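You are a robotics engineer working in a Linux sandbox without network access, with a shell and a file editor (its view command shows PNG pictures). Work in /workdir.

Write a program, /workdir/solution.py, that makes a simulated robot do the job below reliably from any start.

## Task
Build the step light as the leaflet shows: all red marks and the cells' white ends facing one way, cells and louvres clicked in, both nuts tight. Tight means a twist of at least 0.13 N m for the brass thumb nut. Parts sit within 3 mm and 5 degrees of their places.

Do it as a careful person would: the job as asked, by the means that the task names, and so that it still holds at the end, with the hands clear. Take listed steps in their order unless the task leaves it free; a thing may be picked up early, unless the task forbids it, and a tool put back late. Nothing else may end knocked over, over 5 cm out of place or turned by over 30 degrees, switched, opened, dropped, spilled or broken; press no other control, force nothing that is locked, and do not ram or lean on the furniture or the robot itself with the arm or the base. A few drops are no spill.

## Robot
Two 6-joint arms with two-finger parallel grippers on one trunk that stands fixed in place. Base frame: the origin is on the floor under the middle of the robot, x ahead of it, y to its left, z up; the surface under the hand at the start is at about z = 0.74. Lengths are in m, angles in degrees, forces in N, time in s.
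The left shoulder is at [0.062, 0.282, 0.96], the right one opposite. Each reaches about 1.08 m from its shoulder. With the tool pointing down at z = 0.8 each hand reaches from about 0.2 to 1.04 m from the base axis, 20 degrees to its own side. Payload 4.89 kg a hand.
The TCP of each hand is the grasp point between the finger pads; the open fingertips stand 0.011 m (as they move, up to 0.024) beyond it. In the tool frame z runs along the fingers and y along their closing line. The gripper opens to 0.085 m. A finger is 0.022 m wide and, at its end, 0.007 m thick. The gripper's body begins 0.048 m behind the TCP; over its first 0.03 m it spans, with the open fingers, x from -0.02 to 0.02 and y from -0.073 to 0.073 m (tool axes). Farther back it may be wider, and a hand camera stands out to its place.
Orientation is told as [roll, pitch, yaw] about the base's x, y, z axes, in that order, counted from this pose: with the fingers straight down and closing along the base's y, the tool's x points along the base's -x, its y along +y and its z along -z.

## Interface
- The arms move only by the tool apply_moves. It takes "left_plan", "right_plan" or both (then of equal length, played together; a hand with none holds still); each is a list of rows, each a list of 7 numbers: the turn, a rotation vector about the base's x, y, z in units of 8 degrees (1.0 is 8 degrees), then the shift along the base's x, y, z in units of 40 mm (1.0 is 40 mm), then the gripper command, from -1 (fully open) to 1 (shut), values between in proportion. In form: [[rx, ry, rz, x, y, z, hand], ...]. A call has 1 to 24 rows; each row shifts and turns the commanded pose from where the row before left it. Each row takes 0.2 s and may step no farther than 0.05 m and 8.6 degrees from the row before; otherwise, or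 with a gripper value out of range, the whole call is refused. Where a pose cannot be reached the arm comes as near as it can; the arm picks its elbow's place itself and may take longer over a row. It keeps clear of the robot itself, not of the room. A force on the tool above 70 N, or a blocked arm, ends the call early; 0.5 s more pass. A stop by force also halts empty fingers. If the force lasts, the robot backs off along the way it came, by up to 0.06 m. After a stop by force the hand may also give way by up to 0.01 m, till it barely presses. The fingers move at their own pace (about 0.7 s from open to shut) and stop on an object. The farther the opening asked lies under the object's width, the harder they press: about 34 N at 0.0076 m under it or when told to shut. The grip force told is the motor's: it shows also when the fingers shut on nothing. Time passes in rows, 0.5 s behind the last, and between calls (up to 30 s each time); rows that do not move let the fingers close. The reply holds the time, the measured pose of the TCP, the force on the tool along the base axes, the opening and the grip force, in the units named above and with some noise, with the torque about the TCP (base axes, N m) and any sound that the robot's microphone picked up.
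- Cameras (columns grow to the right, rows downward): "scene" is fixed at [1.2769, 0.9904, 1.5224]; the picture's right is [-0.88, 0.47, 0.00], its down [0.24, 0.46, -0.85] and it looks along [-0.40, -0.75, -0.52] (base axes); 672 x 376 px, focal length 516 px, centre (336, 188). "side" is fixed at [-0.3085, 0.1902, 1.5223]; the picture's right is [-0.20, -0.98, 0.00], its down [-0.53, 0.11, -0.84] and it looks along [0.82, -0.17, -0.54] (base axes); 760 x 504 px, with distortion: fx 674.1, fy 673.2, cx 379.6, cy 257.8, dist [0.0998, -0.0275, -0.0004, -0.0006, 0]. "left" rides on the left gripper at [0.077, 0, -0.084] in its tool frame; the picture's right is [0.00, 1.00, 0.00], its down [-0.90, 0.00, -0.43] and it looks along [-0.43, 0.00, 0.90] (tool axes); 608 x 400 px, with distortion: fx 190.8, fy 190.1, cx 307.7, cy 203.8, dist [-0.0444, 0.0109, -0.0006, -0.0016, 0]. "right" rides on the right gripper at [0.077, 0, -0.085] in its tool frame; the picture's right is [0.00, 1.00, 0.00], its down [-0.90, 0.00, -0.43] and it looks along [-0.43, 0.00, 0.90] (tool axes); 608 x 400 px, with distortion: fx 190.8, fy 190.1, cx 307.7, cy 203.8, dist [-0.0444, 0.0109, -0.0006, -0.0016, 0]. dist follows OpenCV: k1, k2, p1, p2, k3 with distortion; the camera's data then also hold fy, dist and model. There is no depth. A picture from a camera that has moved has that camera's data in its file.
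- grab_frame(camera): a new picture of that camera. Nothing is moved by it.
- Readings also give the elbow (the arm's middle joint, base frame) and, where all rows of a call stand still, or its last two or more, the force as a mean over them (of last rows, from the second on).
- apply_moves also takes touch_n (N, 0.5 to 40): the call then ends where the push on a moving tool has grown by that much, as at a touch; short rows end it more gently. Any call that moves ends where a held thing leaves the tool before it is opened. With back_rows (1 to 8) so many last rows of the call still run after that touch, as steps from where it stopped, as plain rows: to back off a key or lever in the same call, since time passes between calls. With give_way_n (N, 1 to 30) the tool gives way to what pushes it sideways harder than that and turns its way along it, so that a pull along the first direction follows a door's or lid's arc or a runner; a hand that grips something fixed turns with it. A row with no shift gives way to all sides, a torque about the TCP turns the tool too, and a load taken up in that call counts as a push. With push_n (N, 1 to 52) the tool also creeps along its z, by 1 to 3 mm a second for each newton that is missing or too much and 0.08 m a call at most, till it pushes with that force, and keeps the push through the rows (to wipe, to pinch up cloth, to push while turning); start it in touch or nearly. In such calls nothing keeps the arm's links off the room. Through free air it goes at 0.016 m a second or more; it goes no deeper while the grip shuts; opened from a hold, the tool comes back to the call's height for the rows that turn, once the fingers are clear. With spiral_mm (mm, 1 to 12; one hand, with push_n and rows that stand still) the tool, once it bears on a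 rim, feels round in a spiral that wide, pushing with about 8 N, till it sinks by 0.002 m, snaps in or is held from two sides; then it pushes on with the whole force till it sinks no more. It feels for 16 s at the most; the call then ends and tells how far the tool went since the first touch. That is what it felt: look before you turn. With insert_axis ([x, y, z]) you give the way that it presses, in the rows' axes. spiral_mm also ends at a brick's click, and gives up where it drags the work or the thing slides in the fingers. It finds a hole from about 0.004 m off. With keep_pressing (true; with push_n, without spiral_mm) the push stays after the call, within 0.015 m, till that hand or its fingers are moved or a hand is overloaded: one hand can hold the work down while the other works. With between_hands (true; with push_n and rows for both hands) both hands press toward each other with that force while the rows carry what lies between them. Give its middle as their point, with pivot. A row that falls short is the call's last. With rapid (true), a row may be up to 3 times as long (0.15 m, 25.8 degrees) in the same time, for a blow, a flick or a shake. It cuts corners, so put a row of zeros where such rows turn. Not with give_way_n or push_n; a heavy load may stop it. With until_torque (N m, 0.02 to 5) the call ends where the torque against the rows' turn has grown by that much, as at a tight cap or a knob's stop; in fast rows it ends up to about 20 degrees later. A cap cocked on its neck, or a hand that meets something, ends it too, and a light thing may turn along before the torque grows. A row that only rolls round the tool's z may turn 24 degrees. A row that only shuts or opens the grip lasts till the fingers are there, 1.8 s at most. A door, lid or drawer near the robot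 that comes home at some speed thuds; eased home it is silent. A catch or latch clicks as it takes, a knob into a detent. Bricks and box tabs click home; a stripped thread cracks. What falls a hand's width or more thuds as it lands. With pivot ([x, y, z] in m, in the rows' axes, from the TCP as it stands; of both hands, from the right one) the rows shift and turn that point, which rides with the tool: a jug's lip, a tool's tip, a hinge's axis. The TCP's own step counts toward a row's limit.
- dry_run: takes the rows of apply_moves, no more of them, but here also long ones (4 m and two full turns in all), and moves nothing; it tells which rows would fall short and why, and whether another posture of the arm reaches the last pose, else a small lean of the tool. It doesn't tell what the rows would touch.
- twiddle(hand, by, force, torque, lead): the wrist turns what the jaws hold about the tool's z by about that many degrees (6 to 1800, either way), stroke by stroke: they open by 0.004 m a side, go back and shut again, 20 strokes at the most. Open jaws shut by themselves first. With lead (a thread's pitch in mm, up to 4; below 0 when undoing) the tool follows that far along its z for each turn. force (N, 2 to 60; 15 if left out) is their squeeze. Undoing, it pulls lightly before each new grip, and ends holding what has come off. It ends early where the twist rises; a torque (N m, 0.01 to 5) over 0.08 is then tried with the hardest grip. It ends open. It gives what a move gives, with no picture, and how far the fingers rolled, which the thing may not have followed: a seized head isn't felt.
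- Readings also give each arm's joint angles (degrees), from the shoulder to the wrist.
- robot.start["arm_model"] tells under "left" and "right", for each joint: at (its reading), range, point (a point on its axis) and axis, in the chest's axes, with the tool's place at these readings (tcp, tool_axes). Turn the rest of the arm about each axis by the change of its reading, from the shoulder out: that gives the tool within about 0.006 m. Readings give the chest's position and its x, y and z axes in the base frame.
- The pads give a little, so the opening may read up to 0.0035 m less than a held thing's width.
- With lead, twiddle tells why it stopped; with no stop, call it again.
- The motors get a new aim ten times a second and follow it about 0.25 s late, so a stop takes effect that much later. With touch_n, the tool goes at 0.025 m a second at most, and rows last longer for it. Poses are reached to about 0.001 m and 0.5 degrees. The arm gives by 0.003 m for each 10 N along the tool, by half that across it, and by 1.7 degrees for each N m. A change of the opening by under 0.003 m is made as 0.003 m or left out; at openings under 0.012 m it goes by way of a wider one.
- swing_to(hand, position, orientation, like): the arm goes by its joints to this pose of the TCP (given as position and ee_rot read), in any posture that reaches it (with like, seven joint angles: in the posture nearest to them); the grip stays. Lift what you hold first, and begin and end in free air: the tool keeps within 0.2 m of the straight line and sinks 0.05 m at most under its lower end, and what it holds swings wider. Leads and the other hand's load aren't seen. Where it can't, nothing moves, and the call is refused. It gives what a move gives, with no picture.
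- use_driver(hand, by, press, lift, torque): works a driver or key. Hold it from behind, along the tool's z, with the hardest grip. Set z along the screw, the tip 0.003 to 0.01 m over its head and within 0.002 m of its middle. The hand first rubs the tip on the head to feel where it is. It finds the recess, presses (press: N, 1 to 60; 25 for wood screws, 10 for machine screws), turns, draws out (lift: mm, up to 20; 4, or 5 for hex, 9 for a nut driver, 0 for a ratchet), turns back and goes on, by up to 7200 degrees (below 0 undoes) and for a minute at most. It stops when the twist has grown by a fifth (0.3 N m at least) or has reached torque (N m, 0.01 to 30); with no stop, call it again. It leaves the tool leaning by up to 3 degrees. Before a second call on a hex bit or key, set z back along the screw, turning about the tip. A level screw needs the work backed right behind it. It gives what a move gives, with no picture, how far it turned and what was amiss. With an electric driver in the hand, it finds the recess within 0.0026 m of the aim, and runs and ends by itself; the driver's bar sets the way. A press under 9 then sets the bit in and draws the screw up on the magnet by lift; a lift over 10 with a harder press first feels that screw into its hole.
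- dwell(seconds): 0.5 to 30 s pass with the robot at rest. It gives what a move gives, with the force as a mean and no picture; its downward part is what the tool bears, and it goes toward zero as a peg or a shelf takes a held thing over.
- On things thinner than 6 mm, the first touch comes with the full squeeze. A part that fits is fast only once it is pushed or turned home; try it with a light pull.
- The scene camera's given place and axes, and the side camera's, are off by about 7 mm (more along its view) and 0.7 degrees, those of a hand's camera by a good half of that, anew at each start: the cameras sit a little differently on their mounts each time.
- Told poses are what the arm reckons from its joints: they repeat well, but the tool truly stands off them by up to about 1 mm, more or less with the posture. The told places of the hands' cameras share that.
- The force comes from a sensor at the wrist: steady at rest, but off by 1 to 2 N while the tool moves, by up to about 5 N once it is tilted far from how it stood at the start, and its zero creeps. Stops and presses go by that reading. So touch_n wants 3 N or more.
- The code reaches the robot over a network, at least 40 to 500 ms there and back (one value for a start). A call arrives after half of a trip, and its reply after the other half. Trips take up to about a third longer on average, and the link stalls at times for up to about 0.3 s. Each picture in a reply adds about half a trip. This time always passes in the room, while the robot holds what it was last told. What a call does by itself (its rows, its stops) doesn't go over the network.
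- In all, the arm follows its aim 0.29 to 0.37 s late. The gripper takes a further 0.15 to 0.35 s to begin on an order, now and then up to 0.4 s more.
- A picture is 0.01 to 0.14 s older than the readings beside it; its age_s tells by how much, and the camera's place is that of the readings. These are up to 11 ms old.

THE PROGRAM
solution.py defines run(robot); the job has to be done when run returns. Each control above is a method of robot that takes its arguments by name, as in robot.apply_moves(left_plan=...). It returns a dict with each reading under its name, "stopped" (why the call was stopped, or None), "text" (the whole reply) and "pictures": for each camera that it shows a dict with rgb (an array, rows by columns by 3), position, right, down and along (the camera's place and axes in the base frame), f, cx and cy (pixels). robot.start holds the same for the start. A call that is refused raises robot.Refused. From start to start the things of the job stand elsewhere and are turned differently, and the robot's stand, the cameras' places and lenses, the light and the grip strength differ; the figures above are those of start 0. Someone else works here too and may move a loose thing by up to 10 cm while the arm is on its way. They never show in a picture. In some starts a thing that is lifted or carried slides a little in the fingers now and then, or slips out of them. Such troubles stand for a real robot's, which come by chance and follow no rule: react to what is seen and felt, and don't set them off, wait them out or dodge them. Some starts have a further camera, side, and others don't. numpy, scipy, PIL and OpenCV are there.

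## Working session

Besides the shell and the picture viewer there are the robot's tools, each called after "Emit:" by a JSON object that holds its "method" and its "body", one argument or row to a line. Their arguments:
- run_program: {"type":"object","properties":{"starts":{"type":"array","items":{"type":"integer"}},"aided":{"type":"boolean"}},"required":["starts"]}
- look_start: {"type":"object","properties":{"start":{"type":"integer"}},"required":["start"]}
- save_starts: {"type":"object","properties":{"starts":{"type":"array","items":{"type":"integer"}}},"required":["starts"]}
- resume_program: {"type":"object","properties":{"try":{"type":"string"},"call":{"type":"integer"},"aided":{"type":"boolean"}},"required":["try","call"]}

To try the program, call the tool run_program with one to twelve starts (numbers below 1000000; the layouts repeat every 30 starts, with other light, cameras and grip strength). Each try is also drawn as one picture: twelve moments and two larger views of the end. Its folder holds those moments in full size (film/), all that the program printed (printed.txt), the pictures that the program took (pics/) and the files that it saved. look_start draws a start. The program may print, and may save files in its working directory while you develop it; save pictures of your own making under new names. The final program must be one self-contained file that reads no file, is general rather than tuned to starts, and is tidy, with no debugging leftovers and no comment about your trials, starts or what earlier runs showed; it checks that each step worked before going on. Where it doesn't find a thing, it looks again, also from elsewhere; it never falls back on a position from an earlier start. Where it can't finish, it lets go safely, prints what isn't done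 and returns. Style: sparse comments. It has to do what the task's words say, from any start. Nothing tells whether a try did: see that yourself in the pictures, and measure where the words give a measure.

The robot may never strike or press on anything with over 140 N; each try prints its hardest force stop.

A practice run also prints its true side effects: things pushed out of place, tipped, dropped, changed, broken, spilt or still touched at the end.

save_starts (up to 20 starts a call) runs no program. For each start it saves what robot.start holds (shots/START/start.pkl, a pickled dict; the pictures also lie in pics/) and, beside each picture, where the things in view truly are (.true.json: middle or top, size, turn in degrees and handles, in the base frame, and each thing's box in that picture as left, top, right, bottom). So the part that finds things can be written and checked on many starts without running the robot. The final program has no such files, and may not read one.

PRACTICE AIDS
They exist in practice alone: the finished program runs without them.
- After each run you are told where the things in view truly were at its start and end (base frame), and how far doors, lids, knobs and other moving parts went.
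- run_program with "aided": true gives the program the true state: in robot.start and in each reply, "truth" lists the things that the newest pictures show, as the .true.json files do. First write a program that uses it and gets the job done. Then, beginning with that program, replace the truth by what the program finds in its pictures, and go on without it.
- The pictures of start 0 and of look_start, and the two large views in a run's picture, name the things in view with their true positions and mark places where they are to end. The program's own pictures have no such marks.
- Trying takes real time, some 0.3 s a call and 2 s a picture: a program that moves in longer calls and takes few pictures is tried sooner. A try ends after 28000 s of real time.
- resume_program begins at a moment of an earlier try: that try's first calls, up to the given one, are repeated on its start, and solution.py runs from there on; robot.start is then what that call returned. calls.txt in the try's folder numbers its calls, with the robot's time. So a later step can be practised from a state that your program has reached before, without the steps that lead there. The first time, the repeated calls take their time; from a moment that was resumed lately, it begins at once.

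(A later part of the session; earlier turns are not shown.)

```bash
cd /workdir && cat src/40_parts.py src/50_see.py
```

```text
# Colour mixes that rise across an edge, going out of the named material.
OUT_OF_GREY, OUT_OF_GREEN, OUT_OF_RED = (1, 0, -1), (1, -1, 0), (-1, 1, 0)
OUT_OF_BLACK, OUT_OF_WHITE, OUT_OF_BRASS, INTO_HOLE = (0.4, 0.4, 0.4), (0.5, 0, -1.5), (-0.8, 0, 1.4), (-0.5, -0.5, -0.5)


def edge(a, b, outward, mix, spacing=3.0):
    """Samples along an edge; each row holds a point, the tangent, the way out and the colour mix."""
    a, b = np.array(a, float), np.array(b, float)
    length = np.linalg.norm(b - a)
    count = max(2, int(length / spacing))
    points = a + np.outer(np.linspace(0.8 / length, 1 - 0.8 / length, count), b - a)
    return np.c_[points, np.tile(np.r_[(b - a) / length, outward, mix], (count, 1))]


def polygon(corners, z, mix, spacing=3.0):
    """The edges of a level polygon; going round it anticlockwise, the way out is to the right."""
    pairs = zip(corners, corners[1:] + corners[:1])
    return np.vstack([edge((*a, z), (*b, z), (b[1] - a[1], a[0] - b[0], 0), mix, spacing) for a, b in pairs])


def oblong(x, y):
    return [(-x, -y), (x, -y), (x, y), (-x, y)]


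def hole(x, y, z, radius, mix=INTO_HOLE, count=12):
    c, s = np.cos(np.arange(count) * 2 * np.pi / count), np.sin(np.arange(count) * 2 * np.pi / count)
    zero = 0 * c
    return np.c_[x + radius * c, y + radius * s, z + zero, -s, c, zero, -c, -s, zero, np.tile(mix, (count, 1))]


def box_outline(b, eye, mix, spacing=3.0):
    """The edges of a box that lie on its silhouette."""
    rows = []
    for i, j, k in ((0, 1, 2), (1, 2, 0), (2, 0, 1)):
        for sj, sk in itertools.product((0, 1), repeat=2):
            facing = [(eye[axis] - b[s, axis]) * (2 * s - 1) > 0 for axis, s in ((j, sj), (k, sk))]
            if facing[0] != facing[1]:
                ends, outward = np.zeros((2, 3)), np.zeros(3)
                ends[:, i], ends[:, j], ends[:, k] = b[:, i], b[sj, j], b[sk, k]
                outward[[j, k]] = 2 * sj - 1, 2 * sk - 1
                rows.append(edge(*ends, outward, mix, spacing))
    return np.vstack(rows)


def drum_outline(start, end, radius, eye, mix, spacing=2.0, ends=("cap", "cap")):
    """The silhouette of a cylinder; each end is a cap, a seam on its surface or None."""
    start, end = np.array(start, float), np.array(end, float)
    axis = (end - start) / np.linalg.norm(end - start)
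    towards = eye - start - axis * ((eye - start) @ axis)
    distance = max(np.linalg.norm(towards), 1e-6)
    towards, rows = towards / distance, [np.zeros((0, 12))]
    across = np.cross(axis, towards)
    limit = np.arccos(min(1, radius / distance))
    if distance > radius:
        for s in (-1, 1):
            out = np.cos(limit) * towards + s * np.sin(limit) * across
            rows.append(edge(start + radius * out, end + radius * out, out, mix, spacing))
    for centre, way, style in ((start, -axis, ends[0]), (end, axis, ends[1])):
        for angle in np.arange(-np.pi, np.pi, spacing / radius):
            out = np.cos(angle) * towards + np.sin(angle) * across
            if style == "seam" and abs(angle) < limit - 0.3:
                rows.append(np.r_[centre + radius * out, np.cross(axis, out), way, mix])
            elif style == "cap" and (abs(angle) < limit) != ((eye - centre) @ way > 0):
                rows.append(np.r_[centre + radius * out, np.cross(axis, out), out + way, mix])
    return np.vstack(rows)


def housing_edges(eye):
    """The rim where it is grey and stands out against the table."""
    rows = box_outline(box(-112, 112, -29, 29, 0, 18), eye, OUT_OF_GREY)
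    return rows[(rows[:, 2] > 17.9) & ((rows[:, 0] < 91) | ((rows[:, 0] > 111.5) & (abs(rows[:, 1]) < 25)))]


def cover_edges(eye):
    s = np.sign(eye[0])
    return np.vstack([polygon(oblong(111.6, 28.6), 30, OUT_OF_GREY), hole(100.9 * s, 0, 30, 3.7, OUT_OF_GREY),
                      edge((70 * s, -14, 30), (70 * s, 14, 30), (-s, 0, 0), OUT_OF_GREY),
                      polygon([(74, -10.3), (86.8, 0), (74, 10.3)], 30, OUT_OF_RED)])


def overturned_cover_edges(eye):
    return np.vstack([box_outline(box(-112, 112, -29, 29, 5, 35), eye, OUT_OF_GREY), polygon(oblong(70, 14)[::-1], 6.5, OUT_OF_GREY)])


def plate_edges(thickness, mix):
    return lambda eye: box_outline(box(-93, 93, -18, 18, 0, thickness), eye, mix)


def reflector_edges(eye):
    return polygon(oblong(93, 18), 10, OUT_OF_WHITE)


def cell_edges(eye):
    return np.vstack([drum_outline((-25, 0, 7), (10.5, 0, 7), 7, eye, OUT_OF_GREEN, 1.5, ("cap", "seam")),
                      drum_outline((10.5, 0, 7), (23.3, 0, 7), 7, eye, OUT_OF_GREY, 1.5, (None, "cap"))])


def louvre_edges(eye, upright=True):
    rows = box_outline(box(-10, 10, -27, 27, 0, 10.5), eye, OUT_OF_BLACK, 1.5)
    rows = rows[(abs(rows[:, 1]) > 17) | (upright & (rows[:, 0] < -9) & (rows[:, 2] > 10))]
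    return np.vstack([rows, hole(0, -21.5, 10.5, 2.6), hole(0, 21.5, 10.5, 2.6)])


def standing_louvre_edges(eye):
    rows = box_outline(box(-5.25, 5.25, -27, 27, 0, 20), eye, OUT_OF_BLACK, 1.5)
    return rows[abs(rows[:, 1]) > 17]


def nut_edges(eye):
    return np.vstack([drum_outline((0, 0, 0), (0, 0, 12), 10.8, eye, OUT_OF_BRASS, 1.5), hole(0, 0, 12, 3.2)])


def standing_nut_edges(eye):
    return drum_outline((-6, 0, 11), (6, 0, 11), 10.8, eye, OUT_OF_BRASS, 1.5)


def spots(xs, ys, z):
    return np.array([(x, y, z) for x in xs for y in ys], float)


def fence(x, y, z, along=7, across=2):
    """Spots round an oblong."""
    return np.vstack([spots(np.linspace(-x + 6, x - 6, along), (-y, y), z),
                      spots((-x, x), np.linspace(-y / 2, y / 2, across), z)])


class Grip:
    """How a part is held: its width there, the fingertips' height over its underside, and how much higher will do."""

    def __init__(self, width, tips, leeway, shifts=(0,), lean=0, yaws=(0, 180)):
        self.width, self.tips, self.leeway, self.shifts, self.lean, self.yaws = width, tips, leeway, shifts, lean, yaws


class Kind:
    """A kind of thing. Its looks are groups of spots with the material that they show (or with "-", don't).

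    Its hints are rings of spots with the least share of a material; they tell where to search.
    It is put into the assembly with the first of its grips.
    """

    def __init__(self, name, size, looks=(), edges=None, grips=(), boxes=None, hints=None, period=360, lies_at=0.0, rolls=False):
        self.name, self.size, self.looks, self.edges, self.grips = name, np.array(size, float), looks, edges, grips
        self.period, self.lies_at, self.rolls, self.long = period, lies_at, rolls, size[0] > 100
        self.boxes = boxes or [box(-size[0] / 2, size[0] / 2, -size[1] / 2, size[1] / 2, 0, size[2])]
        self.hints = hints or [(name, circle(min(size[:2]) / 2.5, points[0, 2]), 0.34) for name, points in looks[:1]]
        self.part, self.aspects, self.back = self, [self], None

    def add_aspect(self, size, looks, edges, grips, tip=0, **more):
        """Adds a way that the part may lie after a fall. A small part is righted by tipping it so far about its y."""
        aspect = Kind(self.name, size, looks, edges, grips, period=180, **more)
        aspect.part = self
        aspect.tipped = pose(z=abs(pose(pitch=tip)[2, :3]) @ aspect.size / 2, pitch=tip) @ pose(z=-size[2] / 2)
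        self.aspects.append(aspect)

    def add_back(self, features):
        """Adds a plate's other side, which is plain where its face has features."""
        self.back, self.features = copy.copy(self), features

    def turns(self, T):
        """The poses in which the part looks the same."""
        return [T @ pose(yaw=yaw) for yaw in range(0, 360, self.period or 15)]

    def turned_like(self, T, other):
        return max(self.turns(T), key=lambda U: U[:3, 0] @ other[:3, 0])


def plate(name, thickness, material, edges, tips, leeway):
    looks = [(material, np.vstack([fence(88, 14, thickness, 9), spots((-72, -36, 0, 36, 72), (0,), thickness)])),
             ("-" + material, spots(np.linspace(-80, 80, 7), (-25, 25), thickness / 2)),
             ("-" + material, spots((-100, 100), (-10, 0, 10), thickness / 2)),
             (material, spots((-80, 80), (-10, 0, 10), thickness))]
    grips = [Grip(36, tips, leeway, shifts=(0, -20, 20, -36, 36), lean=20), Grip(36, tips, leeway, shifts=(-58, 58))]
    return Kind(name, (186, 36, thickness), looks, edges, grips, period=180, lies_at=10.0)


CLEARING = ("wood", circle(70, 0, 16), 0.27)
HOUSING = Kind("housing", (224, 58, 18),
               [("-wood", fence(108, 25, 14, 11)), ("wood", spots(np.linspace(-100, 100, 9), (-38, 38), 9)),
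                ("wood", spots((-122, 122), (-20, -10, 10, 20), 9)), ("grey", spots(np.linspace(-100, 80, 7), (-25, 25), 14)),
                ("red", np.vstack([spots((100,), (-20, -13, 13, 20), 4), spots((98, 106), (-27.5, 27.5), 18)]))],
               housing_edges, [Grip(58, 4, 5, shifts=(0, -20, 20))],
               boxes=[box(-112, 112, -29, 29, 0, 18), box(-92, 92, -10, 10, 0, 23)]
               + [box(s * x0, s * x1, -r, r, 0, z) for s in (-1, 1) for x0, x1, r, z in ((84, 107, 5.5, 44), (98, 104, 3, 58))],
               hints=[("-wood", circle(23, 14), 0.34), CLEARING])
COVER = Kind("cover", (224, 58, 30),
             [("grey", np.vstack([fence(107, 23, 30, 11), spots((-90, -80, 93), (-12, 12), 30)])),
              ("-grey", np.vstack([spots(np.linspace(-100, 100, 7), (-35, 35), 30), spots((-118, 118), (-15, 15), 30)])),
              ("-grey", spots((-36, 0, 36), (-9, 0, 9), 27)), ("red", spots((77, 80), (-2.5, 2.5), 30))],
             cover_edges, [Grip(58, 14, 7, shifts=(0, -15, 15, -30, 30), lean=15)],
             hints=[("grey", circle(23, 30), 0.34), CLEARING])
BOARD = plate("board", 2.0, "green", plate_edges(2, OUT_OF_GREEN), -5.0, 6.7)
REFLECTOR = plate("reflector", 10.0, "white", reflector_edges, -4.0, 10)
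LENS = plate("lens", 6.0, "blue", plate_edges(6, OUT_OF_GREY), -2.5, 6)
CELL = Kind("cell", (50, 14, 14),
            [("green", spots(np.linspace(-21, 8, 5), (-3.5, 0, 3.5), 9)), ("grey", spots((15, 18, 21), (-3, 0, 3), 9)),
             ("-green", fence(31, 11.5, 7, 6)), ("-grey", spots((15, 21), (-12, 12), 7))],
            cell_edges, [Grip(14, 2.5, 3), Grip(49, 2.5, 4, shifts=(0, -7, 7), yaws=(90, 270))], lies_at=6.0, rolls=True)
LOUVRE = Kind("louvre", (20, 54, 10.5),
              [("black", np.vstack([spots((-6, -1), (-22, -11, 0, 11, 22), 9), spots((6,), (-22, 22), 9)])),
               ("wood", np.vstack([spots((-17, 17), (-22, -8, 8, 22), 5), spots((-5, 5), (-34, 34), 5)])),
               ("red", spots((7.5,), (-11, -4, 4, 11), 4))],
              louvre_edges, [Grip(54, 2.0, 4), Grip(20, 1.5, 5, shifts=(-21, 21), yaws=(90, 270))])
NUT = Kind("nut", (22, 22, 12), [("brass", circle(7, 10)), ("-brass", circle(16.5, 6, 10)), ("wood", circle(21, 6, 10))],
           nut_edges, [Grip(22, 2.5, 4, yaws=(0,)), Grip(22, 2.5, 4, shifts=(-6, 6), yaws=(0,))], period=0)

BOARD.add_back(spots((-54, -18, 18, 54), (0,), 2))
COVER.add_aspect((224, 58, 35),
                 [("grey", np.vstack([fence(100, 21, 15, 11), spots((-90, -80, 80, 90), (-12, 12), 8)])),
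                  ("-grey", np.vstack([spots(np.linspace(-100, 100, 7), (-35, 35), 35), spots((-118, 118), (-15, 15), 35)])),
                  ("wood", spots((-36, 0, 36), (-6, 0, 6), 6)), ("-red", spots((-80, -77, 77, 80), (-2.5, 2.5), 30))],
                 overturned_cover_edges, [Grip(58, 19, 7, shifts=(0, -15, 15, -30, 30), lean=15)], hints=COVER.hints)
LOUVRE.add_aspect(LOUVRE.size,
                  [("black", spots((-6, 0, 6), (-22, -11, 0, 11, 22), 7)), LOUVRE.looks[1],
                   ("-red", spots((-7.5, 7.5), (-11, -4, 4, 11), 4))],
                  functools.partial(louvre_edges, upright=False), [Grip(54, 1.5, 4, (0, -4, 4), 50), LOUVRE.grips[1]], tip=80)
LOUVRE.add_aspect((10.5, 54, 20),
                  [("black", np.vstack([spots((-2.5, 2.5), (-24, -20, 20, 24), z) for z in (2, 18)])),
                   ("wood", np.vstack([spots((-14, 14), (-22, -8, 8, 22), 10), spots((0,), (-37, 37), 10)])),
                   ("-wood", spots((0,), (-12, -6, 0, 6, 12), 10))],
                  standing_louvre_edges, [Grip(54, 6, 5, (0, -4, 4), 35), Grip(10.5, 6, 6, (-21, 21), yaws=(90, 270))], tip=60)
NUT.add_aspect((12, 22, 22), [("brass", np.vstack([spots((-3, 3), (-6, 0, 6), z) for z in (5, 17)])),
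                              ("-brass", fence(14, 17, 11, 2)), ("wood", circle(24, 11, 10))],
               standing_nut_edges, [Grip(22, 3, 4, (0, -4, 4), 35), Grip(12, 6, 6, yaws=(90, 270))], tip=60, rolls=True)

CELL_REST = Kind("cell rest", (70, 120, 4))
PLATE_REST = Kind("plate rest", (130, 195, 10), boxes=[box(-65, 65, -97, 97, 0, 3)] + [box(x - 4, x + 4, -97, 97, 0, 9.5) for x in (-58, 58)])

# The leaflet's frame lies in the middle of its foot, with y towards where it leans.
LEAFLET_RUN, LEAFLET_TOP = 193.0, 265.0
SLOPE = np.array([0, LEAFLET_RUN, LEAFLET_TOP]) / LEAFLET_TOP


def on_leaflet(xs, heights):
    return np.array([(x, 0, 0) + z * SLOPE for x in xs for z in heights])


LEAFLET = Kind("leaflet", (420, LEAFLET_RUN, LEAFLET_TOP),
               [("paper", on_leaflet(np.linspace(-195, 195, 9), (7,))), ("wood", spots(np.linspace(-195, 195, 9), (-12,), 0)),
                ("paper", on_leaflet((-200, 200), (15, 45, 90, 150, 210))), ("-paper", on_leaflet((-224, 224), (8, 25, 45))),
                ("wood", on_leaflet((-224, 224), (4, 15))), ("-wood", on_leaflet((-140, 0, 140), (40, 100, 160, 220)))],
               boxes=[box(-215, 215, z * SLOPE[1] - 3, LEAFLET_RUN + 10, z, z + 15) for z in np.arange(0, LEAFLET_TOP, 15)],
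               hints=[("paper", circle(14, 7), 0.15), ("wood", circle(14, 0), 0.2)])


def share(material, points, shots, poses):
    """How many of the spots show the material, from 0 to 1, for each of the poses."""
    x, y, z = np.moveaxis(np.float32(poses[..., :3, :]) @ np.float32(np.c_[points, np.ones(len(points))].T), -2, 0)
    found = seen = 0.0
    for shot in shots:
        index = shot.plan_index(x, y, z)
        found = found + shot.materials()[material.lstrip("-")].ravel()[index].sum(-1, np.float32) / 255
        seen = seen + shot.materials()["seen"].ravel()[index].sum(-1, np.float32) / 255
    if material[0] == "-":
        found = seen - found
    doubt = 0.35 * np.maximum(len(points) - seen, 0)
    return (found + 0.3 * doubt) / (seen + doubt)


def placings(x, y, z, yaws):
    """Level poses for each place (rows) and yaw (columns)."""
    poses = np.tile(np.float32(twist(np.outer(yaws, [0, 0, 0, 0, 0, 1]))), (len(x), 1, 1, 1))
    poses[..., 0, 3], poses[..., 1, 3], poses[..., 2, 3] = x[:, None], y[:, None], z
    return poses


def likeness(kind, shots, poses, clutter=0.0):
    """How well the pictures fit the part in each pose. With clutter, what lies round it counts for less."""
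    score = 1.0
    for k, (material, points) in enumerate(kind.looks):
        floor = clutter if k and (material == "wood" or material[0] == "-") else 0.0
        score = score * (floor + (1 - floor) * share(material, points, shots, poses)) ** (0.5 if material == "red" else 1)
    return score ** (3 / len(kind.looks))


def search(kind, shots, centre, radius, z, most=1, least=0.3, clutter=0.0):
    """The likeliest level poses of the kind within the radius, as (likeness, pose), the best first."""
    step = max(2.0, min(kind.size[:2].min() / 6, 12))
    x, y = [g.ravel() + c for g, c in zip(np.meshgrid(*[np.arange(-radius, radius + 1, step)] * 2), centre)]
    keep = np.hypot(x - centre[0], y - centre[1]) <= radius
    for material, points, enough in kind.hints:
        keep[keep] = share(material, points, shots, placings(x[keep], y[keep], z, [0]))[:, 0] > enough
    x, y = x[keep], y[keep]
    turn = min(12.0, np.degrees(2.5 * step / kind.size[:2].max()))
    yaws = np.arange(0, max(kind.period, 1), turn)
    if not len(x):
        return []
    scores = np.vstack([likeness(kind, shots, placings(x[k:k + 400], y[k:k + 400], z, yaws), clutter) for k in range(0, len(x), 400)])
    best, found = scores.max(1), []
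    for _ in range(most + 2):
        i = best.argmax()
        if best[i] < 0.5 * least:
            break
        fx, fy = [g.ravel() + c for g, c in zip(np.meshgrid(*[np.linspace(-step, step, 7)] * 2), (x[i], y[i]))]
        fine_yaws = yaws[scores[i].argmax()] + (np.linspace(-turn, turn, 9) if kind.period else np.zeros(1))
        fine = likeness(kind, shots, placings(fx, fy, z, fine_yaws), clutter)
        weight = np.maximum(fine - 0.93 * fine.max(), 1e-12)
        weight /= weight.sum()
        if fine.max() >= least:
            found.append((fine.max(), pose(weight.sum(1) @ fx, weight.sum(1) @ fy, z, weight.sum(0) @ fine_yaws)))
        best[np.hypot(x - x[i], y - y[i]) < max(kind.size[:2].min(), kind.size[:2].max() / 2)] = 0
    return sorted(found, key=lambda f: -f[0])[:most]


def settle(kind, shots, T):
    """The likeliest pose near a guess, at any height and slant, as (likeness, pose)."""
    middle, random = pose(z=kind.size[2] / 2), np.random.default_rng(0)
    mean, spread = np.zeros(6), np.diag(np.square([6, 6, 6, 0.01 if kind.rolls else 12, 12, 8]))
    for _ in range(14):
        tries = random.multivariate_normal(mean, spread, 600)
        poses = T @ middle @ twist(tries) @ inv(middle)
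        scores = likeness(kind, shots, poses, 0.5) * poses[:, 2, 2] * (poses[:, 2, 3] > TABLE - 2)
        best = tries[scores.argsort()[-70:]]
        mean, spread = best.mean(0), 0.4 * spread + 0.6 * np.cov(best.T)
    return np.sort(scores)[-70], T @ middle @ twist(mean) @ inv(middle)


def search_askew(kind, shots, centre, radius):
    """Where pictures from different sides show the kind, however it has fallen, as (likeness, pose), the best first."""
    rough = [f for z in range(0, 55, 6) for f in search(kind, shots, centre, radius, TABLE + z, 5, 0.15, 0.5)]
    found = []
    for _, T in sorted(rough, key=lambda f: -f[0]):
        if len(found) < 8 and all(apart(T, U) > 16 for _, U in found):
            found.append(settle(kind, shots, T))
    return sorted(found, key=lambda f: -f[0])


def side_shown(plate, shots, T):
    """The plate or its back, whichever the pictures show."""
    material, plain = plate.looks[0]
    return plate.back if share(material, plate.features, shots, T) > 0.6 * share(material, plain, shots, T) else plate


class EdgeView:
    """A part's edges as one picture should show them, and the picture's gradients across them."""

    def __init__(self, kind, T, shot, solids, span):
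        self.shot = shot
        rows = kind.edges(apply(inv(T), shot.camera[:3, 3]))
        masked = [(U, grown(other.boxes, 1.5)) for U, other in shot.masked if other is not kind]
        rows = rows[shot.sees(apply(T, rows[:, :3]), [(T, kind.boxes[1:]), *solids, *masked])]
        self.points, self.count = rows[:, :3], len(rows)
        if not self.count:
            return
        self.pixels = shot.project(apply(T, self.points))
        along = shot.project(apply(T, self.points + 0.1 * rows[:, 3:6])) - self.pixels
        along /= np.linalg.norm(along, axis=1, keepdims=True) + 1e-9
        outward = shot.project(apply(T, self.points + 0.01 * rows[:, 6:9])) - self.pixels
        self.normal = along[:, ::-1] * [1, -1]
        self.normal *= np.where((self.normal * outward).sum(1) < 0, -1, 1)[:, None]
        steps = np.arange(-span - 0.75, span + 0.76, 0.25)
        across = self.pixels[:, None] + steps[:, None] * self.normal[:, None]
        colours = sum(sample(shot.rgb, across + k * along[:, None], cv2.INTER_CUBIC) for k in (-1, 0, 1)) / 3
        profile = np.einsum("nsc,nc->ns", colours, rows[:, 9:12])
        self.rise = cv2.GaussianBlur(profile[:, 6:] - profile[:, :-6], (0, 1), 1.2)
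        self.steps = steps[3:-3]

    def offsets(self, T, camera=None):
        """How far each sample would lie from where it was laid, along its normal."""
        return ((self.shot.project(apply(T, self.points), camera) - self.pixels) * self.normal).sum(1)

    def slopes(self, T):
        return np.stack([(self.offsets(T @ twist(0.01 * e)) - self.offsets(T)) / 0.01 for e in np.eye(6)], 1)

    def camera_slopes(self, T):
        return np.stack([(self.offsets(T, self.shot.camera @ twist(0.01 * e)) - self.offsets(T)) / 0.01 for e in np.eye(6)], 1)

    def match(self, width):
        """The offset of the edge found for each sample, and its weight."""
        rise, i = self.rise, np.arange(self.count)
        peak = (rise[:, 1:-1] >= rise[:, :-2]) & (rise[:, 1:-1] > rise[:, 2:])
        k = 1 + (peak * np.maximum(rise, 0)[:, 1:-1] * np.exp(-0.5 * (self.steps[1:-1] / width) ** 2)).argmax(1)
        a, b, c = rise[i, k - 1], rise[i, k], rise[i, k + 1]
        offset = self.steps[k] + 0.25 * np.clip(0.5 * (a - c) / np.minimum(a - 2 * b + c, -1e-6), -1, 1)
        return offset, ramp(b, 3, 14) * peak[i, k - 1]


class Fit:
    """A part's pose from its edges. Spread is how far the guess may be off in each of the part's six freedoms."""

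    def __init__(self, kind, guess, shots, spread, solids=(), sweep=None):
        self.pose, self.support, self.count, self.error = guess, 0.0, 0, np.array(spread, float)
        lay = lambda span: [v for v in (EdgeView(kind, self.pose, s, solids, span) for s in shots) if v.count]
        if sweep is not None:
            self.sweep(lay(16), sweep)
        stiffness, fringe = np.diag(1 / np.r_[spread, 0.15] ** 2), 0.0
        for width in (2.5, 1.8, 1.2, 1.0, 0.8, 0.8):
            self.views = lay(np.ceil(2 * width))
            if not self.views:
                return
            slopes = np.vstack([np.c_[v.slopes(self.pose), np.ones(v.count)] for v in self.views])
            offset, strength = np.hstack([v.match(width) for v in self.views])
            state = np.r_[untwist(inv(guess) @ self.pose), 0.0]
            change = np.r_[np.zeros(6), fringe]
            for _ in range(4):
                miss = offset - slopes @ change
                weight = strength / (1 + (miss / (0.45 * width)) ** 2) / 0.5 ** 2
                normal = slopes.T @ (slopes * weight[:, None]) + stiffness
                change = np.linalg.solve(normal, slopes.T @ (weight * offset) - stiffness @ state)
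            self.pose, fringe = self.pose @ twist(change[:6]), change[6]
        self.count = len(miss)
        self.support = float(np.mean((abs(miss) < 0.8) * np.sqrt(strength)))
        self.error = np.sqrt(np.diag(np.linalg.inv(normal)))[:6]

    def sweep(self, views, ranges):
        """Tries a grid of poses round the guess and keeps the one whose edges rise most."""
        if not views:
            return
        slopes = np.vstack([v.slopes(self.pose) for v in views])
        rise = np.vstack([np.sqrt(ramp(v.rise, 3, 40)) for v in views])
        counts = np.clip(np.ceil(np.array(ranges) * np.percentile(abs(slopes), 90, axis=0)), 0, 10).astype(int)
        grid = np.array(list(itertools.product(*[np.linspace(-r, r, 2 * n + 1) if n else [0] for r, n in zip(ranges, counts)])))
        index = lambda slope: np.rint((grid @ slope - views[0].steps[0]) * 4).astype(int)
        total = sum(profile.take(index(slope), mode="clip") for profile, slope in zip(rise, slopes))
        self.pose = self.pose @ twist(grid[total.argmax()])


ON_TABLE = (3.0, 3.0, 0.01, 0.01, 0.01, 4.0)
CALIBRATION_VIEWS = [pose(20, 0, 100), pose(60, 0, 170), pose(30, 60, 95), pose(10, -50, 95, pitch=-20),
                     pose(0, 70, 100, yaw=90), pose(0, -70, 100, yaw=-90)]


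def fit_askew(kind, guess, shots, solids):
    """Fits a part in all its freedoms, and lays it level where that fits as well."""
    spread = (3.0, 3.0, 3.0, 0.01 if kind.rolls else 5.0, 5.0, 4.0)
    fit = Fit(kind, guess, shots, spread, solids, sweep=(2, 2, 3, 0, 0, 2))
    heights = apply(fit.pose, corners(kind.boxes[0])[::2])[:, 2]
    middle = max(TABLE, heights.mean())
    z = min((TABLE, TABLE + kind.lies_at), key=lambda z: abs(middle - z))
    level = Fit(kind, levelled(fit.pose, z), shots, ON_TABLE, solids)
    flat = np.ptp(heights) < 2.0 or middle < TABLE + 0.8
    propped = not Relief(solids, 0).clear(apply(level.pose, lattice(kind.boxes[0], 8) + [0, 0, 0.7]))
    as_good = level.support > fit.support - (0.06 if propped else 0.18)
    if (flat and abs(middle - z) < 1.2) or (abs(heights - z).max() < 7 and as_good):
        return level
    return Fit(kind, levelled(fit.pose, middle), shots, ON_TABLE, solids) if flat else fit


def adjust(hand, kind, guess, shots, solids):
    """Shifts the hand's camera and a part together until the pictures agree; returns the part's pose."""
    T, fringe = guess, 0.0
    stiffness = np.diag(1 / np.array([30, 30, 0.01, 0.01, 0.01, 30, 4, 4, 5, 0.6, 0.6, 0.6, 0.15]) ** 2)
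    loose = (4.0, 4.0, 4.0, 0.6, 0.6, 4.0)
    seen = [Fit(kind, near, [shot], loose, solids, sweep=(5, 5, 7, 0, 0, 2))
            for shot in shots for _, near in search(kind, [shot], T[:2, 3], 25, TABLE, least=0.1) or [(0, T)]]
    targets = [(view, view.offsets(fit.pose)) for fit in seen if fit.support > 0.5 for view in fit.views]
    for width in (None, None, 1.2, 1.0, 0.8, 0.8) if len(targets) > 3 else ():
        if width:
            views = [v for v in (EdgeView(kind, T, shot, solids, 3) for shot in shots) if v.count]
            offset, strength = np.hstack([v.match(width) for v in views])
        else:
            views = [view for view, _ in targets]
            offset = np.hstack([found - view.offsets(T) for view, found in targets])
            strength = np.ones(len(offset))
        slopes = np.vstack([np.c_[v.slopes(T), v.camera_slopes(T), np.ones(v.count)] for v in views])
        state = np.r_[untwist(inv(guess) @ T), untwist(hand.lens_fix), 0.0]
        change = np.r_[np.zeros(12), fringe]
        for _ in range(6):
            miss = offset - slopes @ change
            weight = strength / (1 + (miss / (0.45 * (width or 3))) ** 2) / 0.5 ** 2
            normal = slopes.T @ (slopes * weight[:, None]) + stiffness
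            change = np.linalg.solve(normal, slopes.T @ (weight * offset) - stiffness @ state)
        T, hand.lens_fix, fringe = T @ twist(change[:6]), hand.lens_fix @ twist(change[6:12]), change[12]
    return T


def calibrate(hand, thing, T, shots, solids):
    """Finds how the hand's camera truly sits, and where a part lies, if each of the pictures bears that out."""
    for _ in range(4):
        T = adjust(hand, thing.kind, T, shots, solids)
        views = [v for v in (EdgeView(thing.kind, T, shot, solids, 3) for shot in shots) if v.count > 30]
        supports = [np.mean((abs(offset) < 1.2) * np.sqrt(strength)) for offset, strength in (v.match(1.0) for v in views)]
        if len(views) > 3 and min(supports) > 0.65:
            hand.calibrated, thing.pose = True, T
            return
    hand.lens_fix = np.eye(4)
```

```bash
cd /workdir && cat src/60_table.py src/70_plan.py; cat mock.py; cat build.py
```

```text
class Slot:
    """A part's place in the housing's frame.

    The part may first touch at mouth above its seat; stopped lower than inside, it has found its way in.
    """

    def __init__(self, kind, x, z, mouth, inside, clicks=False):
        self.kind, self.pose, self.mouth, self.inside, self.clicks = kind, pose(x, 0, z), mouth, inside, clicks


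SLOTS = ([Slot(CELL, x, 8.0, 16, 17.5, clicks=True) for x in (-57, 0, 57)]
         + [Slot(BOARD, 0, 24.1, 20, 4), Slot(REFLECTOR, 0, 27.3, 17, 5), Slot(LENS, 0, 37.3, 7, 4), Slot(COVER, 0, 18.0, 14, 2.5)]
         + [Slot(LOUVRE, x, 48.0, 5, 2.8, clicks=True) for x in (-54, -18, 18, 54)]
         + [Slot(NUT, x, 48.0, 10, 7.7) for x in (-101, 101)])
BARE = Slot(HOUSING, 0, 0, 0, 0)


class Thing:
    def __init__(self, kind, T):
        self.kind, self.pose, self.in_hand = kind, T, None
        self.lost = self.strayed = self.shaken = self.doubted = False
        self.misses, self.regrips = [], 0

    def on_rails(self):
        return self.kind.lies_at > 8 and abs(self.pose[2, 3] - TABLE - self.kind.lies_at) < 1.5 and tilt_of(self.pose) < 2


class Relief:
    """How high the solids stand, on a grid of 2 mm."""

    def __init__(self, solids, margin):
        self.height = np.full((1000, 750), TABLE - 1, np.float32)
        blocks = [apply(T, corners(piece)) for T, boxes in solids for b in grown(boxes, (margin, margin, 0))
                  for piece in ([b] if T[2, 2] > 0.9999 else diced(b, 12))]
        for block in sorted(blocks, key=lambda points: points[:, 2].max()):
            cv2.fillConvexPoly(self.height, cv2.convexHull(self.cells(block)), float(block[:, 2].max()))

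    @staticmethod
    def cells(points):
        return np.rint(points[:, :2] / 2 + [0, 500]).astype(np.int32).clip(0, [749, 999])

    def depth(self, points):
        """How deep the deepest of the points lies in a solid."""
        column, row = self.cells(points).T
        return (self.height[row, column] - points[:, 2]).max()

    def clear(self, points):
        return self.depth(points) < 0


class Table:
    """What is known of the table: the things on it, and the slots that are filled."""

    def __init__(self):
        self.things, self.filled, self.overview = [], [], []
        self.housing, self.play = None, np.eye(4)

    def add(self, kind, T):
        self.things.append(Thing(kind, T))
        return self.things[-1]

    def all_of(self, kind):
        return [thing for thing in self.things if thing.kind.part is kind]

    def goal(self, slot):
        rides = slot is self.top() or slot.kind is LOUVRE
        return self.housing.pose @ (self.play if rides else np.eye(4)) @ slot.pose

    def solids(self, *without):
        standing = [thing for thing in self.things if thing not in without and thing.in_hand is None and not thing.lost]
        built = self.filled if self.housing in standing else []
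        return [(thing.pose, thing.kind.boxes) for thing in standing] + [(self.goal(slot), slot.kind.boxes) for slot in built]

    def beside(self, thing):
        """The solids that may hide a part from close by."""
        return [(T, boxes) for T, boxes in self.solids(thing, *self.all_of(LEAFLET)) if apart(T, thing.pose) < 230]

    def relief(self, *without, margin=2.5):
        return Relief(self.solids(*without), margin)

    def sightings(self, kind, shots, z, centre=None, radius=380, least=0.3):
        """Where the pictures show the kind, as (likeness, pose), the surest first."""
        leaflets = [(thing.pose, LEAFLET.boxes) for thing in self.all_of(LEAFLET)]
        found = []
        for shot in shots:
            eye = shot.camera[:3, 3]
            middle = (eye + 200 * shot.camera[:3, 2])[:2] if centre is None else centre
            found += [f for f in search(kind, [shot], middle, radius, z, 6, least) if not blocked(eye, f[1][None, :3, 3], leaflets)[0]]
        found.sort(key=lambda f: -f[0])
        merged = []
        while found:
            score, T = found[0]
            same = [f for f in found if apart(f[1], T) < 22]
            found = [f for f in found if apart(f[1], T) >= 22]
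            T[:2, 3] = np.mean([U[:2, 3] for other, U in same if other > score - 0.15], axis=0)
            merged.append((score + 0.2 * sum(f[0] for f in same[1:3]), T))
        return sorted(merged, key=lambda f: -f[0])

    def free_places(self, thing):
        """Poses on the bare table with room round the part, the nearest first."""
        x, y = [g.ravel() for g in np.meshgrid(np.arange(350, 950, 25.0), np.arange(-600, 601, 25.0))]
        yaws = yaw_of(thing.pose) + np.array(sorted(range(-165, 181, 15), key=abs))
        length, width = thing.kind.size[:2] / 2 + 24
        ground = lattice(box(-length, length, -width, width, 0, 0), 18)
        bare = np.hstack([share("wood", ground, self.overview, placings(x, y, TABLE, [yaw])) for yaw in yaws]) > 0.93
        relief = self.relief(thing)
        cost = np.hypot(x - thing.pose[0, 3], y - thing.pose[1, 3])[:, None] + abs(yaws - yaws[0])
        for i, k in sorted(np.argwhere(bare), key=lambda index: cost[tuple(index)]):
            T = pose(x[i], y[i], TABLE, yaws[k])
            if relief.clear(apply(T, ground)):
                yield T

    def slides(self, thing):
        """For each way that a part can be drawn, the shifts along it and the poses in which it would then lie."""
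        T, relief, rails = thing.pose, self.relief(thing), inv(self.all_of(PLATE_REST)[0].pose)
        length, width = thing.kind.size[:2] / 2
        underside = lattice(box(-length, length, -width, width, 1.5, 1.5), 10)
        touching = max(0, relief.depth(apply(T, underside))) if tilt_of(T) > 2 else 0
        for angle in (90, 270, 0, 180, 45, 135, 225, 315):
            stops = []
            for shift in np.outer(np.arange(12, 150, 12), pose(yaw=yaw_of(T) + angle)[:3, 0]):
                U = shifted(T, *shift)
                if relief.depth(apply(U, underside)) > touching or (thing.on_rails() and (abs((rails @ U)[:2, 3]) > [25, 80]).any()):
                    break
                U = U if thing.on_rails() else levelled(U, TABLE)
                if relief.clear(apply(U, underside)):
                    stops.append((shift, U))
            yield stops

    def measure(self, thing, shots):
        """The pose in which the pictures show a loose part near where it should be, if they do."""
        kind, T, solids = thing.kind, thing.pose, self.beside(thing)
        if thing.shaken:
            fits = [fit_askew(kind, U, shots, solids) for U in (settle(kind, shots, T)[1], T)]
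        else:
            found = [U for _, U in search(kind, shots, T[:2, 3], 20, T[2, 3], least=0.3)]
            fits = [Fit(kind, kind.turned_like(U, T), shots, ON_TABLE, solids, sweep=(3, 3, 0, 0, 0, 4)) for U in found]
        fit = max(fits, key=lambda fit: fit.support, default=None)
        if not fit or fit.support < 0.4:
            return None
        return fit.pose if kind.period else fit.pose @ pose(yaw=yaw_of(T) - yaw_of(fit.pose))

    def top(self):
        """The slot of the part by which the assembly is seen best."""
        return next((slot for slot in self.filled[::-1] if slot.kind in (REFLECTOR, LENS, COVER)), BARE)

    def posts(self):
        return self.housing.pose, HOUSING.boxes[2:]

    def register(self, shots):
        """Measures where the assembly stands; returns how far off its ends may be, if it was seen where expected."""
        top = self.top()
        above = [(self.goal(slot), grown(slot.kind.boxes, (2, 2, 0))) for slot in self.filled if slot.pose[2, 3] > top.pose[2, 3] + 20]
        others = self.solids(self.housing, *self.all_of(LEAFLET))
        fit = Fit(top.kind, self.goal(top), shots, ON_TABLE, [*others, *above, self.posts()], sweep=(4, 4, 0, 0, 0, 2))
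        if fit.support < 0.5:
            return np.inf
        doubt = np.linalg.norm(fit.error[[0, 1, 5]] * [1, 1, np.radians(100)])
        if doubt < 0.8:
            self.housing.pose = fit.pose @ inv(self.play @ top.pose)
        return doubt

    def seated(self, slot, shots):
        """Whether the pictures show the part in its slot."""
        T = self.goal(slot)
        if not slot.kind.long:
            return share(*slot.kind.looks[0], shots, T) > 0.5
        fit = Fit(slot.kind, T, shots, (3, 3, 3, 0.01, 3, 4), [self.posts()], sweep=(4, 4, 0, 0, 0, 2))
        ends = apply(inv(T) @ fit.pose, spots((-93, 93), (0,), 0))
        return fit.support > 0.5 and abs(ends[:, 2]).max() < 0.45 * slot.mouth

    def note_play(self, shots):
        """Measures from above how the part just put on lies within its play on the pins or studs."""
        slot, self.play = self.filled[-1], np.eye(4)
        if slot.kind is not COVER:
            rim = Fit(HOUSING, self.housing.pose, shots, ON_TABLE, [(self.goal(slot), grown(slot.kind.boxes, 2))], sweep=(4, 4, 0, 0, 0, 2))
            if rim.support > 0.6:
                self.housing.pose = rim.pose
        if slot is self.top():
            before = self.housing.pose
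            self.register(shots)
            change = untwist(inv(before) @ self.housing.pose)
            self.play = pose(*change[:2].clip(-0.6, 0.6), 0, change[5].clip(-0.35, 0.35))
            self.housing.pose = self.housing.pose @ inv(self.play)


STEEPEST, TAKER_PITCH = 35, 50


class Way:
    """A way to take a part: hand, grip and opening, the part's pose as it is counted, and the hand's pose in its frame."""

    def __init__(self, cost, hand, grip, opening, T, hold):
        self.cost, self.hand, self.grip, self.opening, self.pose, self.hold = cost, hand, grip, opening, T, hold


def hold_of(grip, pitch, shift, yaw):
    """A pose of the hand in the part's frame. A leaning pad grips near its low corner."""
    sine = np.sin(np.radians(pitch))
    tips = grip.tips + (11 - 12 * abs(sine)) * abs(sine)
    return pose(yaw=yaw) @ pose(shift, 0, tips, pitch=pitch) @ pose(-12 * sine, 0, fingertip(grip.width))


@functools.lru_cache(maxsize=None)
def holds(grip, lean):
    """The holds of a grip, each with how awkward it is."""
    return [(abs(pitch) + abs(shift) / 3, hold_of(grip, pitch, shift, yaw))
            for pitch, shift, yaw in itertools.product(range(-lean, lean + 1, 5), grip.shifts, grip.yaws)]


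def within_reach(hand, G, spare=6):
    return hand.reaches(G, spare) and hand.reaches(shifted(G, z=HEADROOM), spare)


def fits(hand, G, opening, relief, spare=6):
    return within_reach(hand, G, spare) and relief.clear(hand.body(G, opening))


def unrolled(kind, T):
    """In the frame of a rolled part, a frame that is up to 20 degrees nearer level and as low as its low edge."""
    middle = pose(z=kind.size[2] / 2)
    S = middle @ pose(roll=-np.clip(np.degrees(np.arctan2(T[2, 1], T[2, 2])), -20, 20)) @ inv(middle)
    return S @ pose(z=apply(inv(S), corners(kind.boxes[0]))[:, 2].min())


def ways_to_take(hand, thing, T, grip, relief, loosely=False):
    """The ways to take a part that lies at T. Taken loosely, it is only fit to be laid down elsewhere."""
    found, away = [], apart(hand.aim, hand.home) < 20
    for U, (cost, hold) in itertools.product(thing.kind.turns(T), holds(grip, STEEPEST if loosely else grip.lean)):
        for extra, hold in [(0, hold)] + ([(4, unrolled(thing.kind, U) @ hold)] if loosely and abs(U[2, 1]) > 0.1 else []):
            G = U @ hold
            if not within_reach(hand, G) or any(apart(G, M) < 12 and abs(G[:3, 1] @ M[:3, 1]) > 0.99 for M in thing.misses):
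                continue
            beneath = relief.depth(hand.body(G, grip.width))
            for opening in (grip.width + 16, grip.width + 7):
                beside = relief.depth(hand.body(G, opening)) + fingertip(grip.width) - fingertip(opening)
                lift = max(0, beside + 1.2, beneath + 1.2)
                if lift < grip.leeway:
                    stretch, roll, _ = hand.posture(G)
                    extra += abs(roll) / 40 + max(0, stretch - 770) / 15 + 4 * away + 2 * lift + grip.width + 16 - opening
                    found.append(Way(cost + extra, hand, grip, opening, U, shifted(hold, z=lift if beneath > beside + 1 else 0)))
                    break
    return found


def best_way(ways, goal, relief):
    """The easiest of the ways by which the part can also be put at the goal."""
    ways = sorted(ways, key=lambda way: way.cost + abs(way.hand.posture(goal @ way.hold)[1]) / 40)
    return next((way for way in ways if fits(way.hand, goal @ way.hold, way.grip.width + 10, relief, 12)), None)


def meeting(giver, taker, relief):
    """Where two hands lean towards each other to pass a long part over: their poses, and the part's other side up."""
    thing = giver.load
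    lean = (180 - TAKER_PITCH + lean_and_yaw(thing.in_hand)[0][1]) / 2
    shift = -thing.in_hand[0, 3]
    for x, y in itertools.product((600, 520, 680), (0, -80, 80)):
        G = pose(x, y, 960, -90 * giver.side, -lean)
        P = G @ thing.in_hand @ pose(z=thing.kind.size[2], roll=180)
        H = P @ hold_of(thing.kind.part.grips[0], TAKER_PITCH, shift - np.copysign(60, shift), 0 if P[2, 0] > 0 else 180)
        if all(fits(hand, T @ pose(z=back), WIDE_OPEN, relief) for hand, T in ((giver, G), (taker, H)) for back in (0, 70)):
            return G, H, P
    raise Trouble("there is no room to turn a part over")


def pressing_pose(hand, start, end, relief):
    """A pose in which the shut fingers' tip touches the start, and from which it can go on to the end."""
    axis = np.cross([0, 0, 1], hand.inward(pose(*start)))
    facing = np.degrees(np.arctan2(*-hand.inward(pose(*start))[1::-1]))
    for lean, turn in itertools.product(range(0, 50, 5), (0, 90, -90, 160, -160, 135, -135)):
        G = twist(np.r_[0, 0, 0, lean * axis]) @ pose(yaw=facing + turn)
        tip = apply(G, corners(box(-11, 11, -7, 7, -24, -24)))
        lowest = tip[tip[:, 2] < tip[:, 2].min() + 1.5]
        G[:3, 3] = start - np.r_[lowest[:, :2].mean(0), lowest[:, 2].min()]
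        if all(fits(hand, shifted(G, *k * (end - start) + [0, 0, 2]), 0, relief, 3) for k in np.linspace(0, 1, 4)):
            return G
    return None


def nudges():
    """Offsets for the tries at a slot: first where it is seen, then also round about."""
    for k in itertools.count():
        yield pose(*pose(yaw=137.5 * k)[:2, 0] * (0.7 if k > 1 and k % 4 else 0))
"""Kinematic mock with perfect perception: exercises planner and job logic."""
import sys,types,time,pickle,glob,traceback
import dv,core
from core import *
exec(open('devlog.py').read(),core.__dict__)
from dv import truth,KINDS,brief
real=dict(search=core.search,Fit=core.Fit,share=core.share,sight=core.Table.sightings)
def overview(s):
    if 1<=s<=12: return dv.survey_shots(s)
    g=glob.glob(f'runs/*_start{s}/fits.pkl')
    return dv.logged(g[0].split('/')[1])[:6] if g else None
class Mock:
    class Refused(Exception): pass
    def __init__(m,s):
        m.start=pickle.load(open(f'shots/{s}/start.pkl','rb'))
        m.things=[types.SimpleNamespace(kind=KINDS[k],pose=shifted(T,z=1 if k=='cell' else 0),done=False) for k,T in truth(s) if k in KINDS and k!='leaflet']
        m.H={n:Hand(m,n) for n in('left','right')}; m.at={n:h.aim.copy() for n,h in m.H.items()}; m.w={n:85.3 for n in m.H}; m.held={n:None for n in m.H}
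        m.calls=m.rows=m.pics=0; m.time=0
    def reply(m,stopped=None,text=''):
        r=dict(stopped=stopped,text=text)
        for n,T in m.at.items():
            r[n+'_position']=T[:3,3]/1000; r[n+'_ee_rot']=Rotation.from_matrix(T[:3,:3]).as_euler('xyz',degrees=True); r[n+'_gripper_width']=m.w[n]/1000
        return r
    def support(m,t,P):
        B=[x for x in m.things if x.kind is HOUSING][0]
        for sl in SLOTS:
            if sl.kind is t.kind and apart(B.pose@sl.pose,P)<1.2: return TABLE+sl.pose[2,3]+(5.5 if t.kind is NUT else 0),sl
        return TABLE,None
    def apply_moves(m,left_plan=None,right_plan=None,touch_n=None,**k):
        n='left' if left_plan else 'right'; rows=left_plan or right_plan; m.calls+=1; m.time+=1; text=''
        assert len(rows)<=24
        for r in rows:
            r=np.array(r); m.time+=max(.2,np.linalg.norm(r[3:6])*40/25 if touch_n else 0)
            assert np.linalg.norm(r[:3])*8<=8.6 and np.linalg.norm(r[3:6])*40<=50,r
            T=m.at[n].copy(); T[:3,:3]=Rotation.from_rotvec(r[:3]*8,degrees=True).as_matrix()@T[:3,:3]; T[:3,3]+=r[3:6]*40
            st,roll,_=m.H[n].posture(T)
            if st>816.5 or abs(roll)>175: print('   UNREACHABLE',st,roll); return m.reply(None,'out of reach')
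            ask=85.3*(1-r[6])/2
            if m.held[n] and ask>m.w[n]+1: m.held[n]=None
            if not m.held[n]:
                tip=apply(T,[0,0,-22])
                for t in m.things:
                    q=apply(inv(t.pose),tip)
                    for k,g in enumerate(t.kind.grips):
                        if ask<g.width<m.w[n]-3 and abs(q[k])<45 and abs(q[1-k])<(9 if t.kind is NUT else 4) and -6<q[2]<t.kind.size[2]+6 and not t.done: m.held[n]=(t,inv(T)@t.pose); m.w[n]=g.width
                if not m.held[n]: m.w[n]=ask
            if m.held[n]:
                t,rel=m.held[n]; P=T@rel; z,sl=m.support(t,P)
                if P[2,3]<z-.01 and touch_n:
                    T[2,3]+=z-P[2,3]; m.at[n]=T; t.pose=T@rel
                    if sl and sl.kind is not NUT: t.done=True
                    return m.reply('touch','heard: snap' if sl and sl.clicks else '')
                t.pose=P
            elif ask<1:
                tip=apply(T,corners(box(-11,11,-7,7,-24,-24))); low=tip[tip[:,2]<tip[:,2].min()+1.5].mean(0); low[2]=tip[:,2].min()
                for t in m.things:
                    q=apply(inv(t.pose),low)
                    if (abs(q[:2])<t.kind.size[:2]/2+3).all() and q[2]<t.kind.size[2]:
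                        if touch_n: T[2,3]+=t.kind.size[2]-q[2]; m.at[n]=T; return m.reply('touch')
                        t.pose=shifted(t.pose,*(T-m.at[n])[:2,3])
            m.at[n]=T
        return m.reply()
    def twiddle(m,hand,**k):
        m.held[hand][0].done=True; m.held[hand]=None; m.w[hand]=32; m.time+=150
        return m.reply('x','fingers rolled: 2000.0 rose to the torque')
def test(s,verbose=False):
    ov=overview(s)
    if ov is None: return
    m=Mock(s); core.search=real['search']
    leaf=core.search(LEAFLET,ov,(800,0),750,TABLE)[0][1]
    def near(kind,c,r): return sorted([t for t in m.things if t.kind is kind and np.hypot(*(t.pose[:2,3]-c))<r],key=lambda t:np.hypot(*(t.pose[:2,3]-c)))
    core.search=lambda kind,shots,c,r,z,most=1,least=0:[(1,leaf)] if kind is LEAFLET else [(1,t.pose.copy()) for t in near(kind,c,r)][:most]
    core.Table.sightings=lambda self,kind,shots,z,centre=None,radius=0:[(1,t.pose.copy()) for t in m.things if t.kind is kind]
    class F:
        def __init__(f,kind,guess,*a,**k):
            t=near(kind,guess[:2,3],8); f.support=1.0 if t else 0; f.error=np.zeros(6)
            f.pose=min(kind.turns(t[0].pose),key=lambda U:abs(wrap(yaw_of(U)-yaw_of(guess)))) if t else guess
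            if t and kind is NUT: f.pose=guess.copy(); f.pose[:3,3]=t[0].pose[:3,3]
    core.Fit=F; core.Table.seated=lambda *a:True; core.share=lambda m,p,s,T:1 if T.ndim==2 else real['share'](m,p,s,T)
    def cal(hand,*a): hand.calibrated=True; return True
    core.calibrate=cal
    def look(h): m.pics+=1; m.time+=.5; return types.SimpleNamespace(tool=h.at.copy())
    core.Hand.look=look
    b=Builder(m); ev=[]
    lr=b.look_round
    b.look_round=lambda *a:(lr(*a),list(ov))[1]
    for name in('relay','slide','pick'):
        def w(thing,x,f=getattr(b,name),name=name):
            T=thing.pose.copy()
            if name=='pick':
                ev.append(f'{x.hand.name[0].upper()}{thing.kind.name[:3]}'+('X' if x.grip is not thing.kind.grips[0] else '')+(f'^{tilt_of(x.hold):.0f}' if tilt_of(x.hold)>1 else '')+(f'/{x.hold[0,3]-x.hold[0,2]*22:.0f}' if abs(x.hold[0,3]-x.hold[0,2]*22)>8 else '')); return f(thing,x)
            r=f(thing,x); ev.append(f'[{name} {thing.kind.name} {apart(T,thing.pose):.0f} {r}]'); return r
        setattr(b,name,w)
    t=time.time()
    try: b.build(); b.finish(); ok='ok'
    except Trouble as e: ok='FAIL '+str(e)
    print(s,ok,f'{m.calls}c {m.pics}p {m.time:.0f}s cpu{time.time()-t:.0f}',''.join(h.name[0] for h in b.hands if h.calibrated),' '.join(ev))
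if __name__=='__main__':
    for s in map(int,sys.argv[1:]): test(s)
import glob,sys
s=''.join(open(f).read() for f in sorted(glob.glob('src/*.py')))
open('core.py','w').write(s)
for n in sys.argv[1:]: s+='\n\n'+open(n+'.py').read()
open('solution.py','w').write(s)
```

```bash
cd /workdir && python3 build.py devlog xf && time timeout 560 python3 mock.py 1 2 3 4 5 6 7 8 9 10 11 12 2>&1 | cut -c1-260
```

```text
1 ok 227c 84p 913s cpu2 lr Rcel Lcel Lcel Lboa Lref Llen Lcov Llou Llou Llou Rlou [relay louvre 45 True] Llou Lnut Lnut
2 ok 236c 87p 952s cpu3 lr Lcel Lcel Lcel Lboa^15 Lref^20/16 [slide lens 24 True] Llen^20/32 Lcov Llou Llou Llou Llou Lnut Lnut^10 [relay nut 84 True] Lnut
3 ok 231c 87p 924s cpu2 lr Rcel Rcel Rcel Lboa Lref^5 [slide lens 48 True] Llen^15 Lcov Llou Llou Rlou Rlou^5 [relay louvre 43 True] Rlou Rnut Rnut
4 ok 237c 87p 947s cpu2 lr Rhou [relay housing 238 True] Rcel Rcel Rcel Lboa Lref Llen^10 Rcov Rlou Rlou Rlou RlouX [relay louvre 59 True] Rlou Rnut Rnut
5 ok 243c 89p 967s cpu3 lr Lhou [relay housing 171 True] Lcel Lcel Lcel Lboa Lref^20 [slide lens 72 True] Llen^20 Lcov Llou Llou Llou Rlou [relay louvre 88 True] Llou Lnut Lnut
6 ok 250c 89p 975s cpu2 lr Lhou [relay housing 196 True] Lcel Lcel Rcel [relay cell 117 True] Lcel Lboa Lref Llen^5 Lcov Llou Llou Llou Rlou [relay louvre 45 True] Llou Lnut Lnut
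7 ok 241c 87p 961s cpu2 lr Lcel Lcel Lcel Lboa Lref^20 [slide lens 72 True] Llen^20 Rcov^5 Llou Llou Llou Rlou Lnut Rnut [relay nut 64 True] Lnut
8 ok 215c 83p 872s cpu1 lr Rcel Rcel Rcel Lboa Lref Llen^5 Rcov Rlou Rlou Rlou Rlou Rnut Rnut
9 ok 221c 84p 891s cpu1 lr Rcel Rcel Rcel Lboa Lref [slide lens 60 True] Llen^5 Lcov Llou Llou Llou Llou Lnut Lnut
10 ok 257c 91p 1009s cpu3 lr Lcel Lcel Lcel Lboa^10 [slide reflector 72 True] Lref^10 [slide lens 144 True] Llen^10 Lcov Llou Llou Llou Rlou [relay louvre 66 True] Llou Lnut Rnut [relay nut 61 True] Lnut
11 ok 218c 83p 889s cpu1 lr Rcel Rcel Rcel Lboa Lref^5 Llen^10 Lcov Llou Llou Rlou Rlou Lnut Lnut
12 ok 210c 83p 857s cpu1 lr Rcel Rcel Rcel Rboa Rref Rlen Rcov Rlou Rlou Rlou Rlou Rnut Rnut
real	0m40.221s
user	0m40.121s
sys	0m0.817s
```

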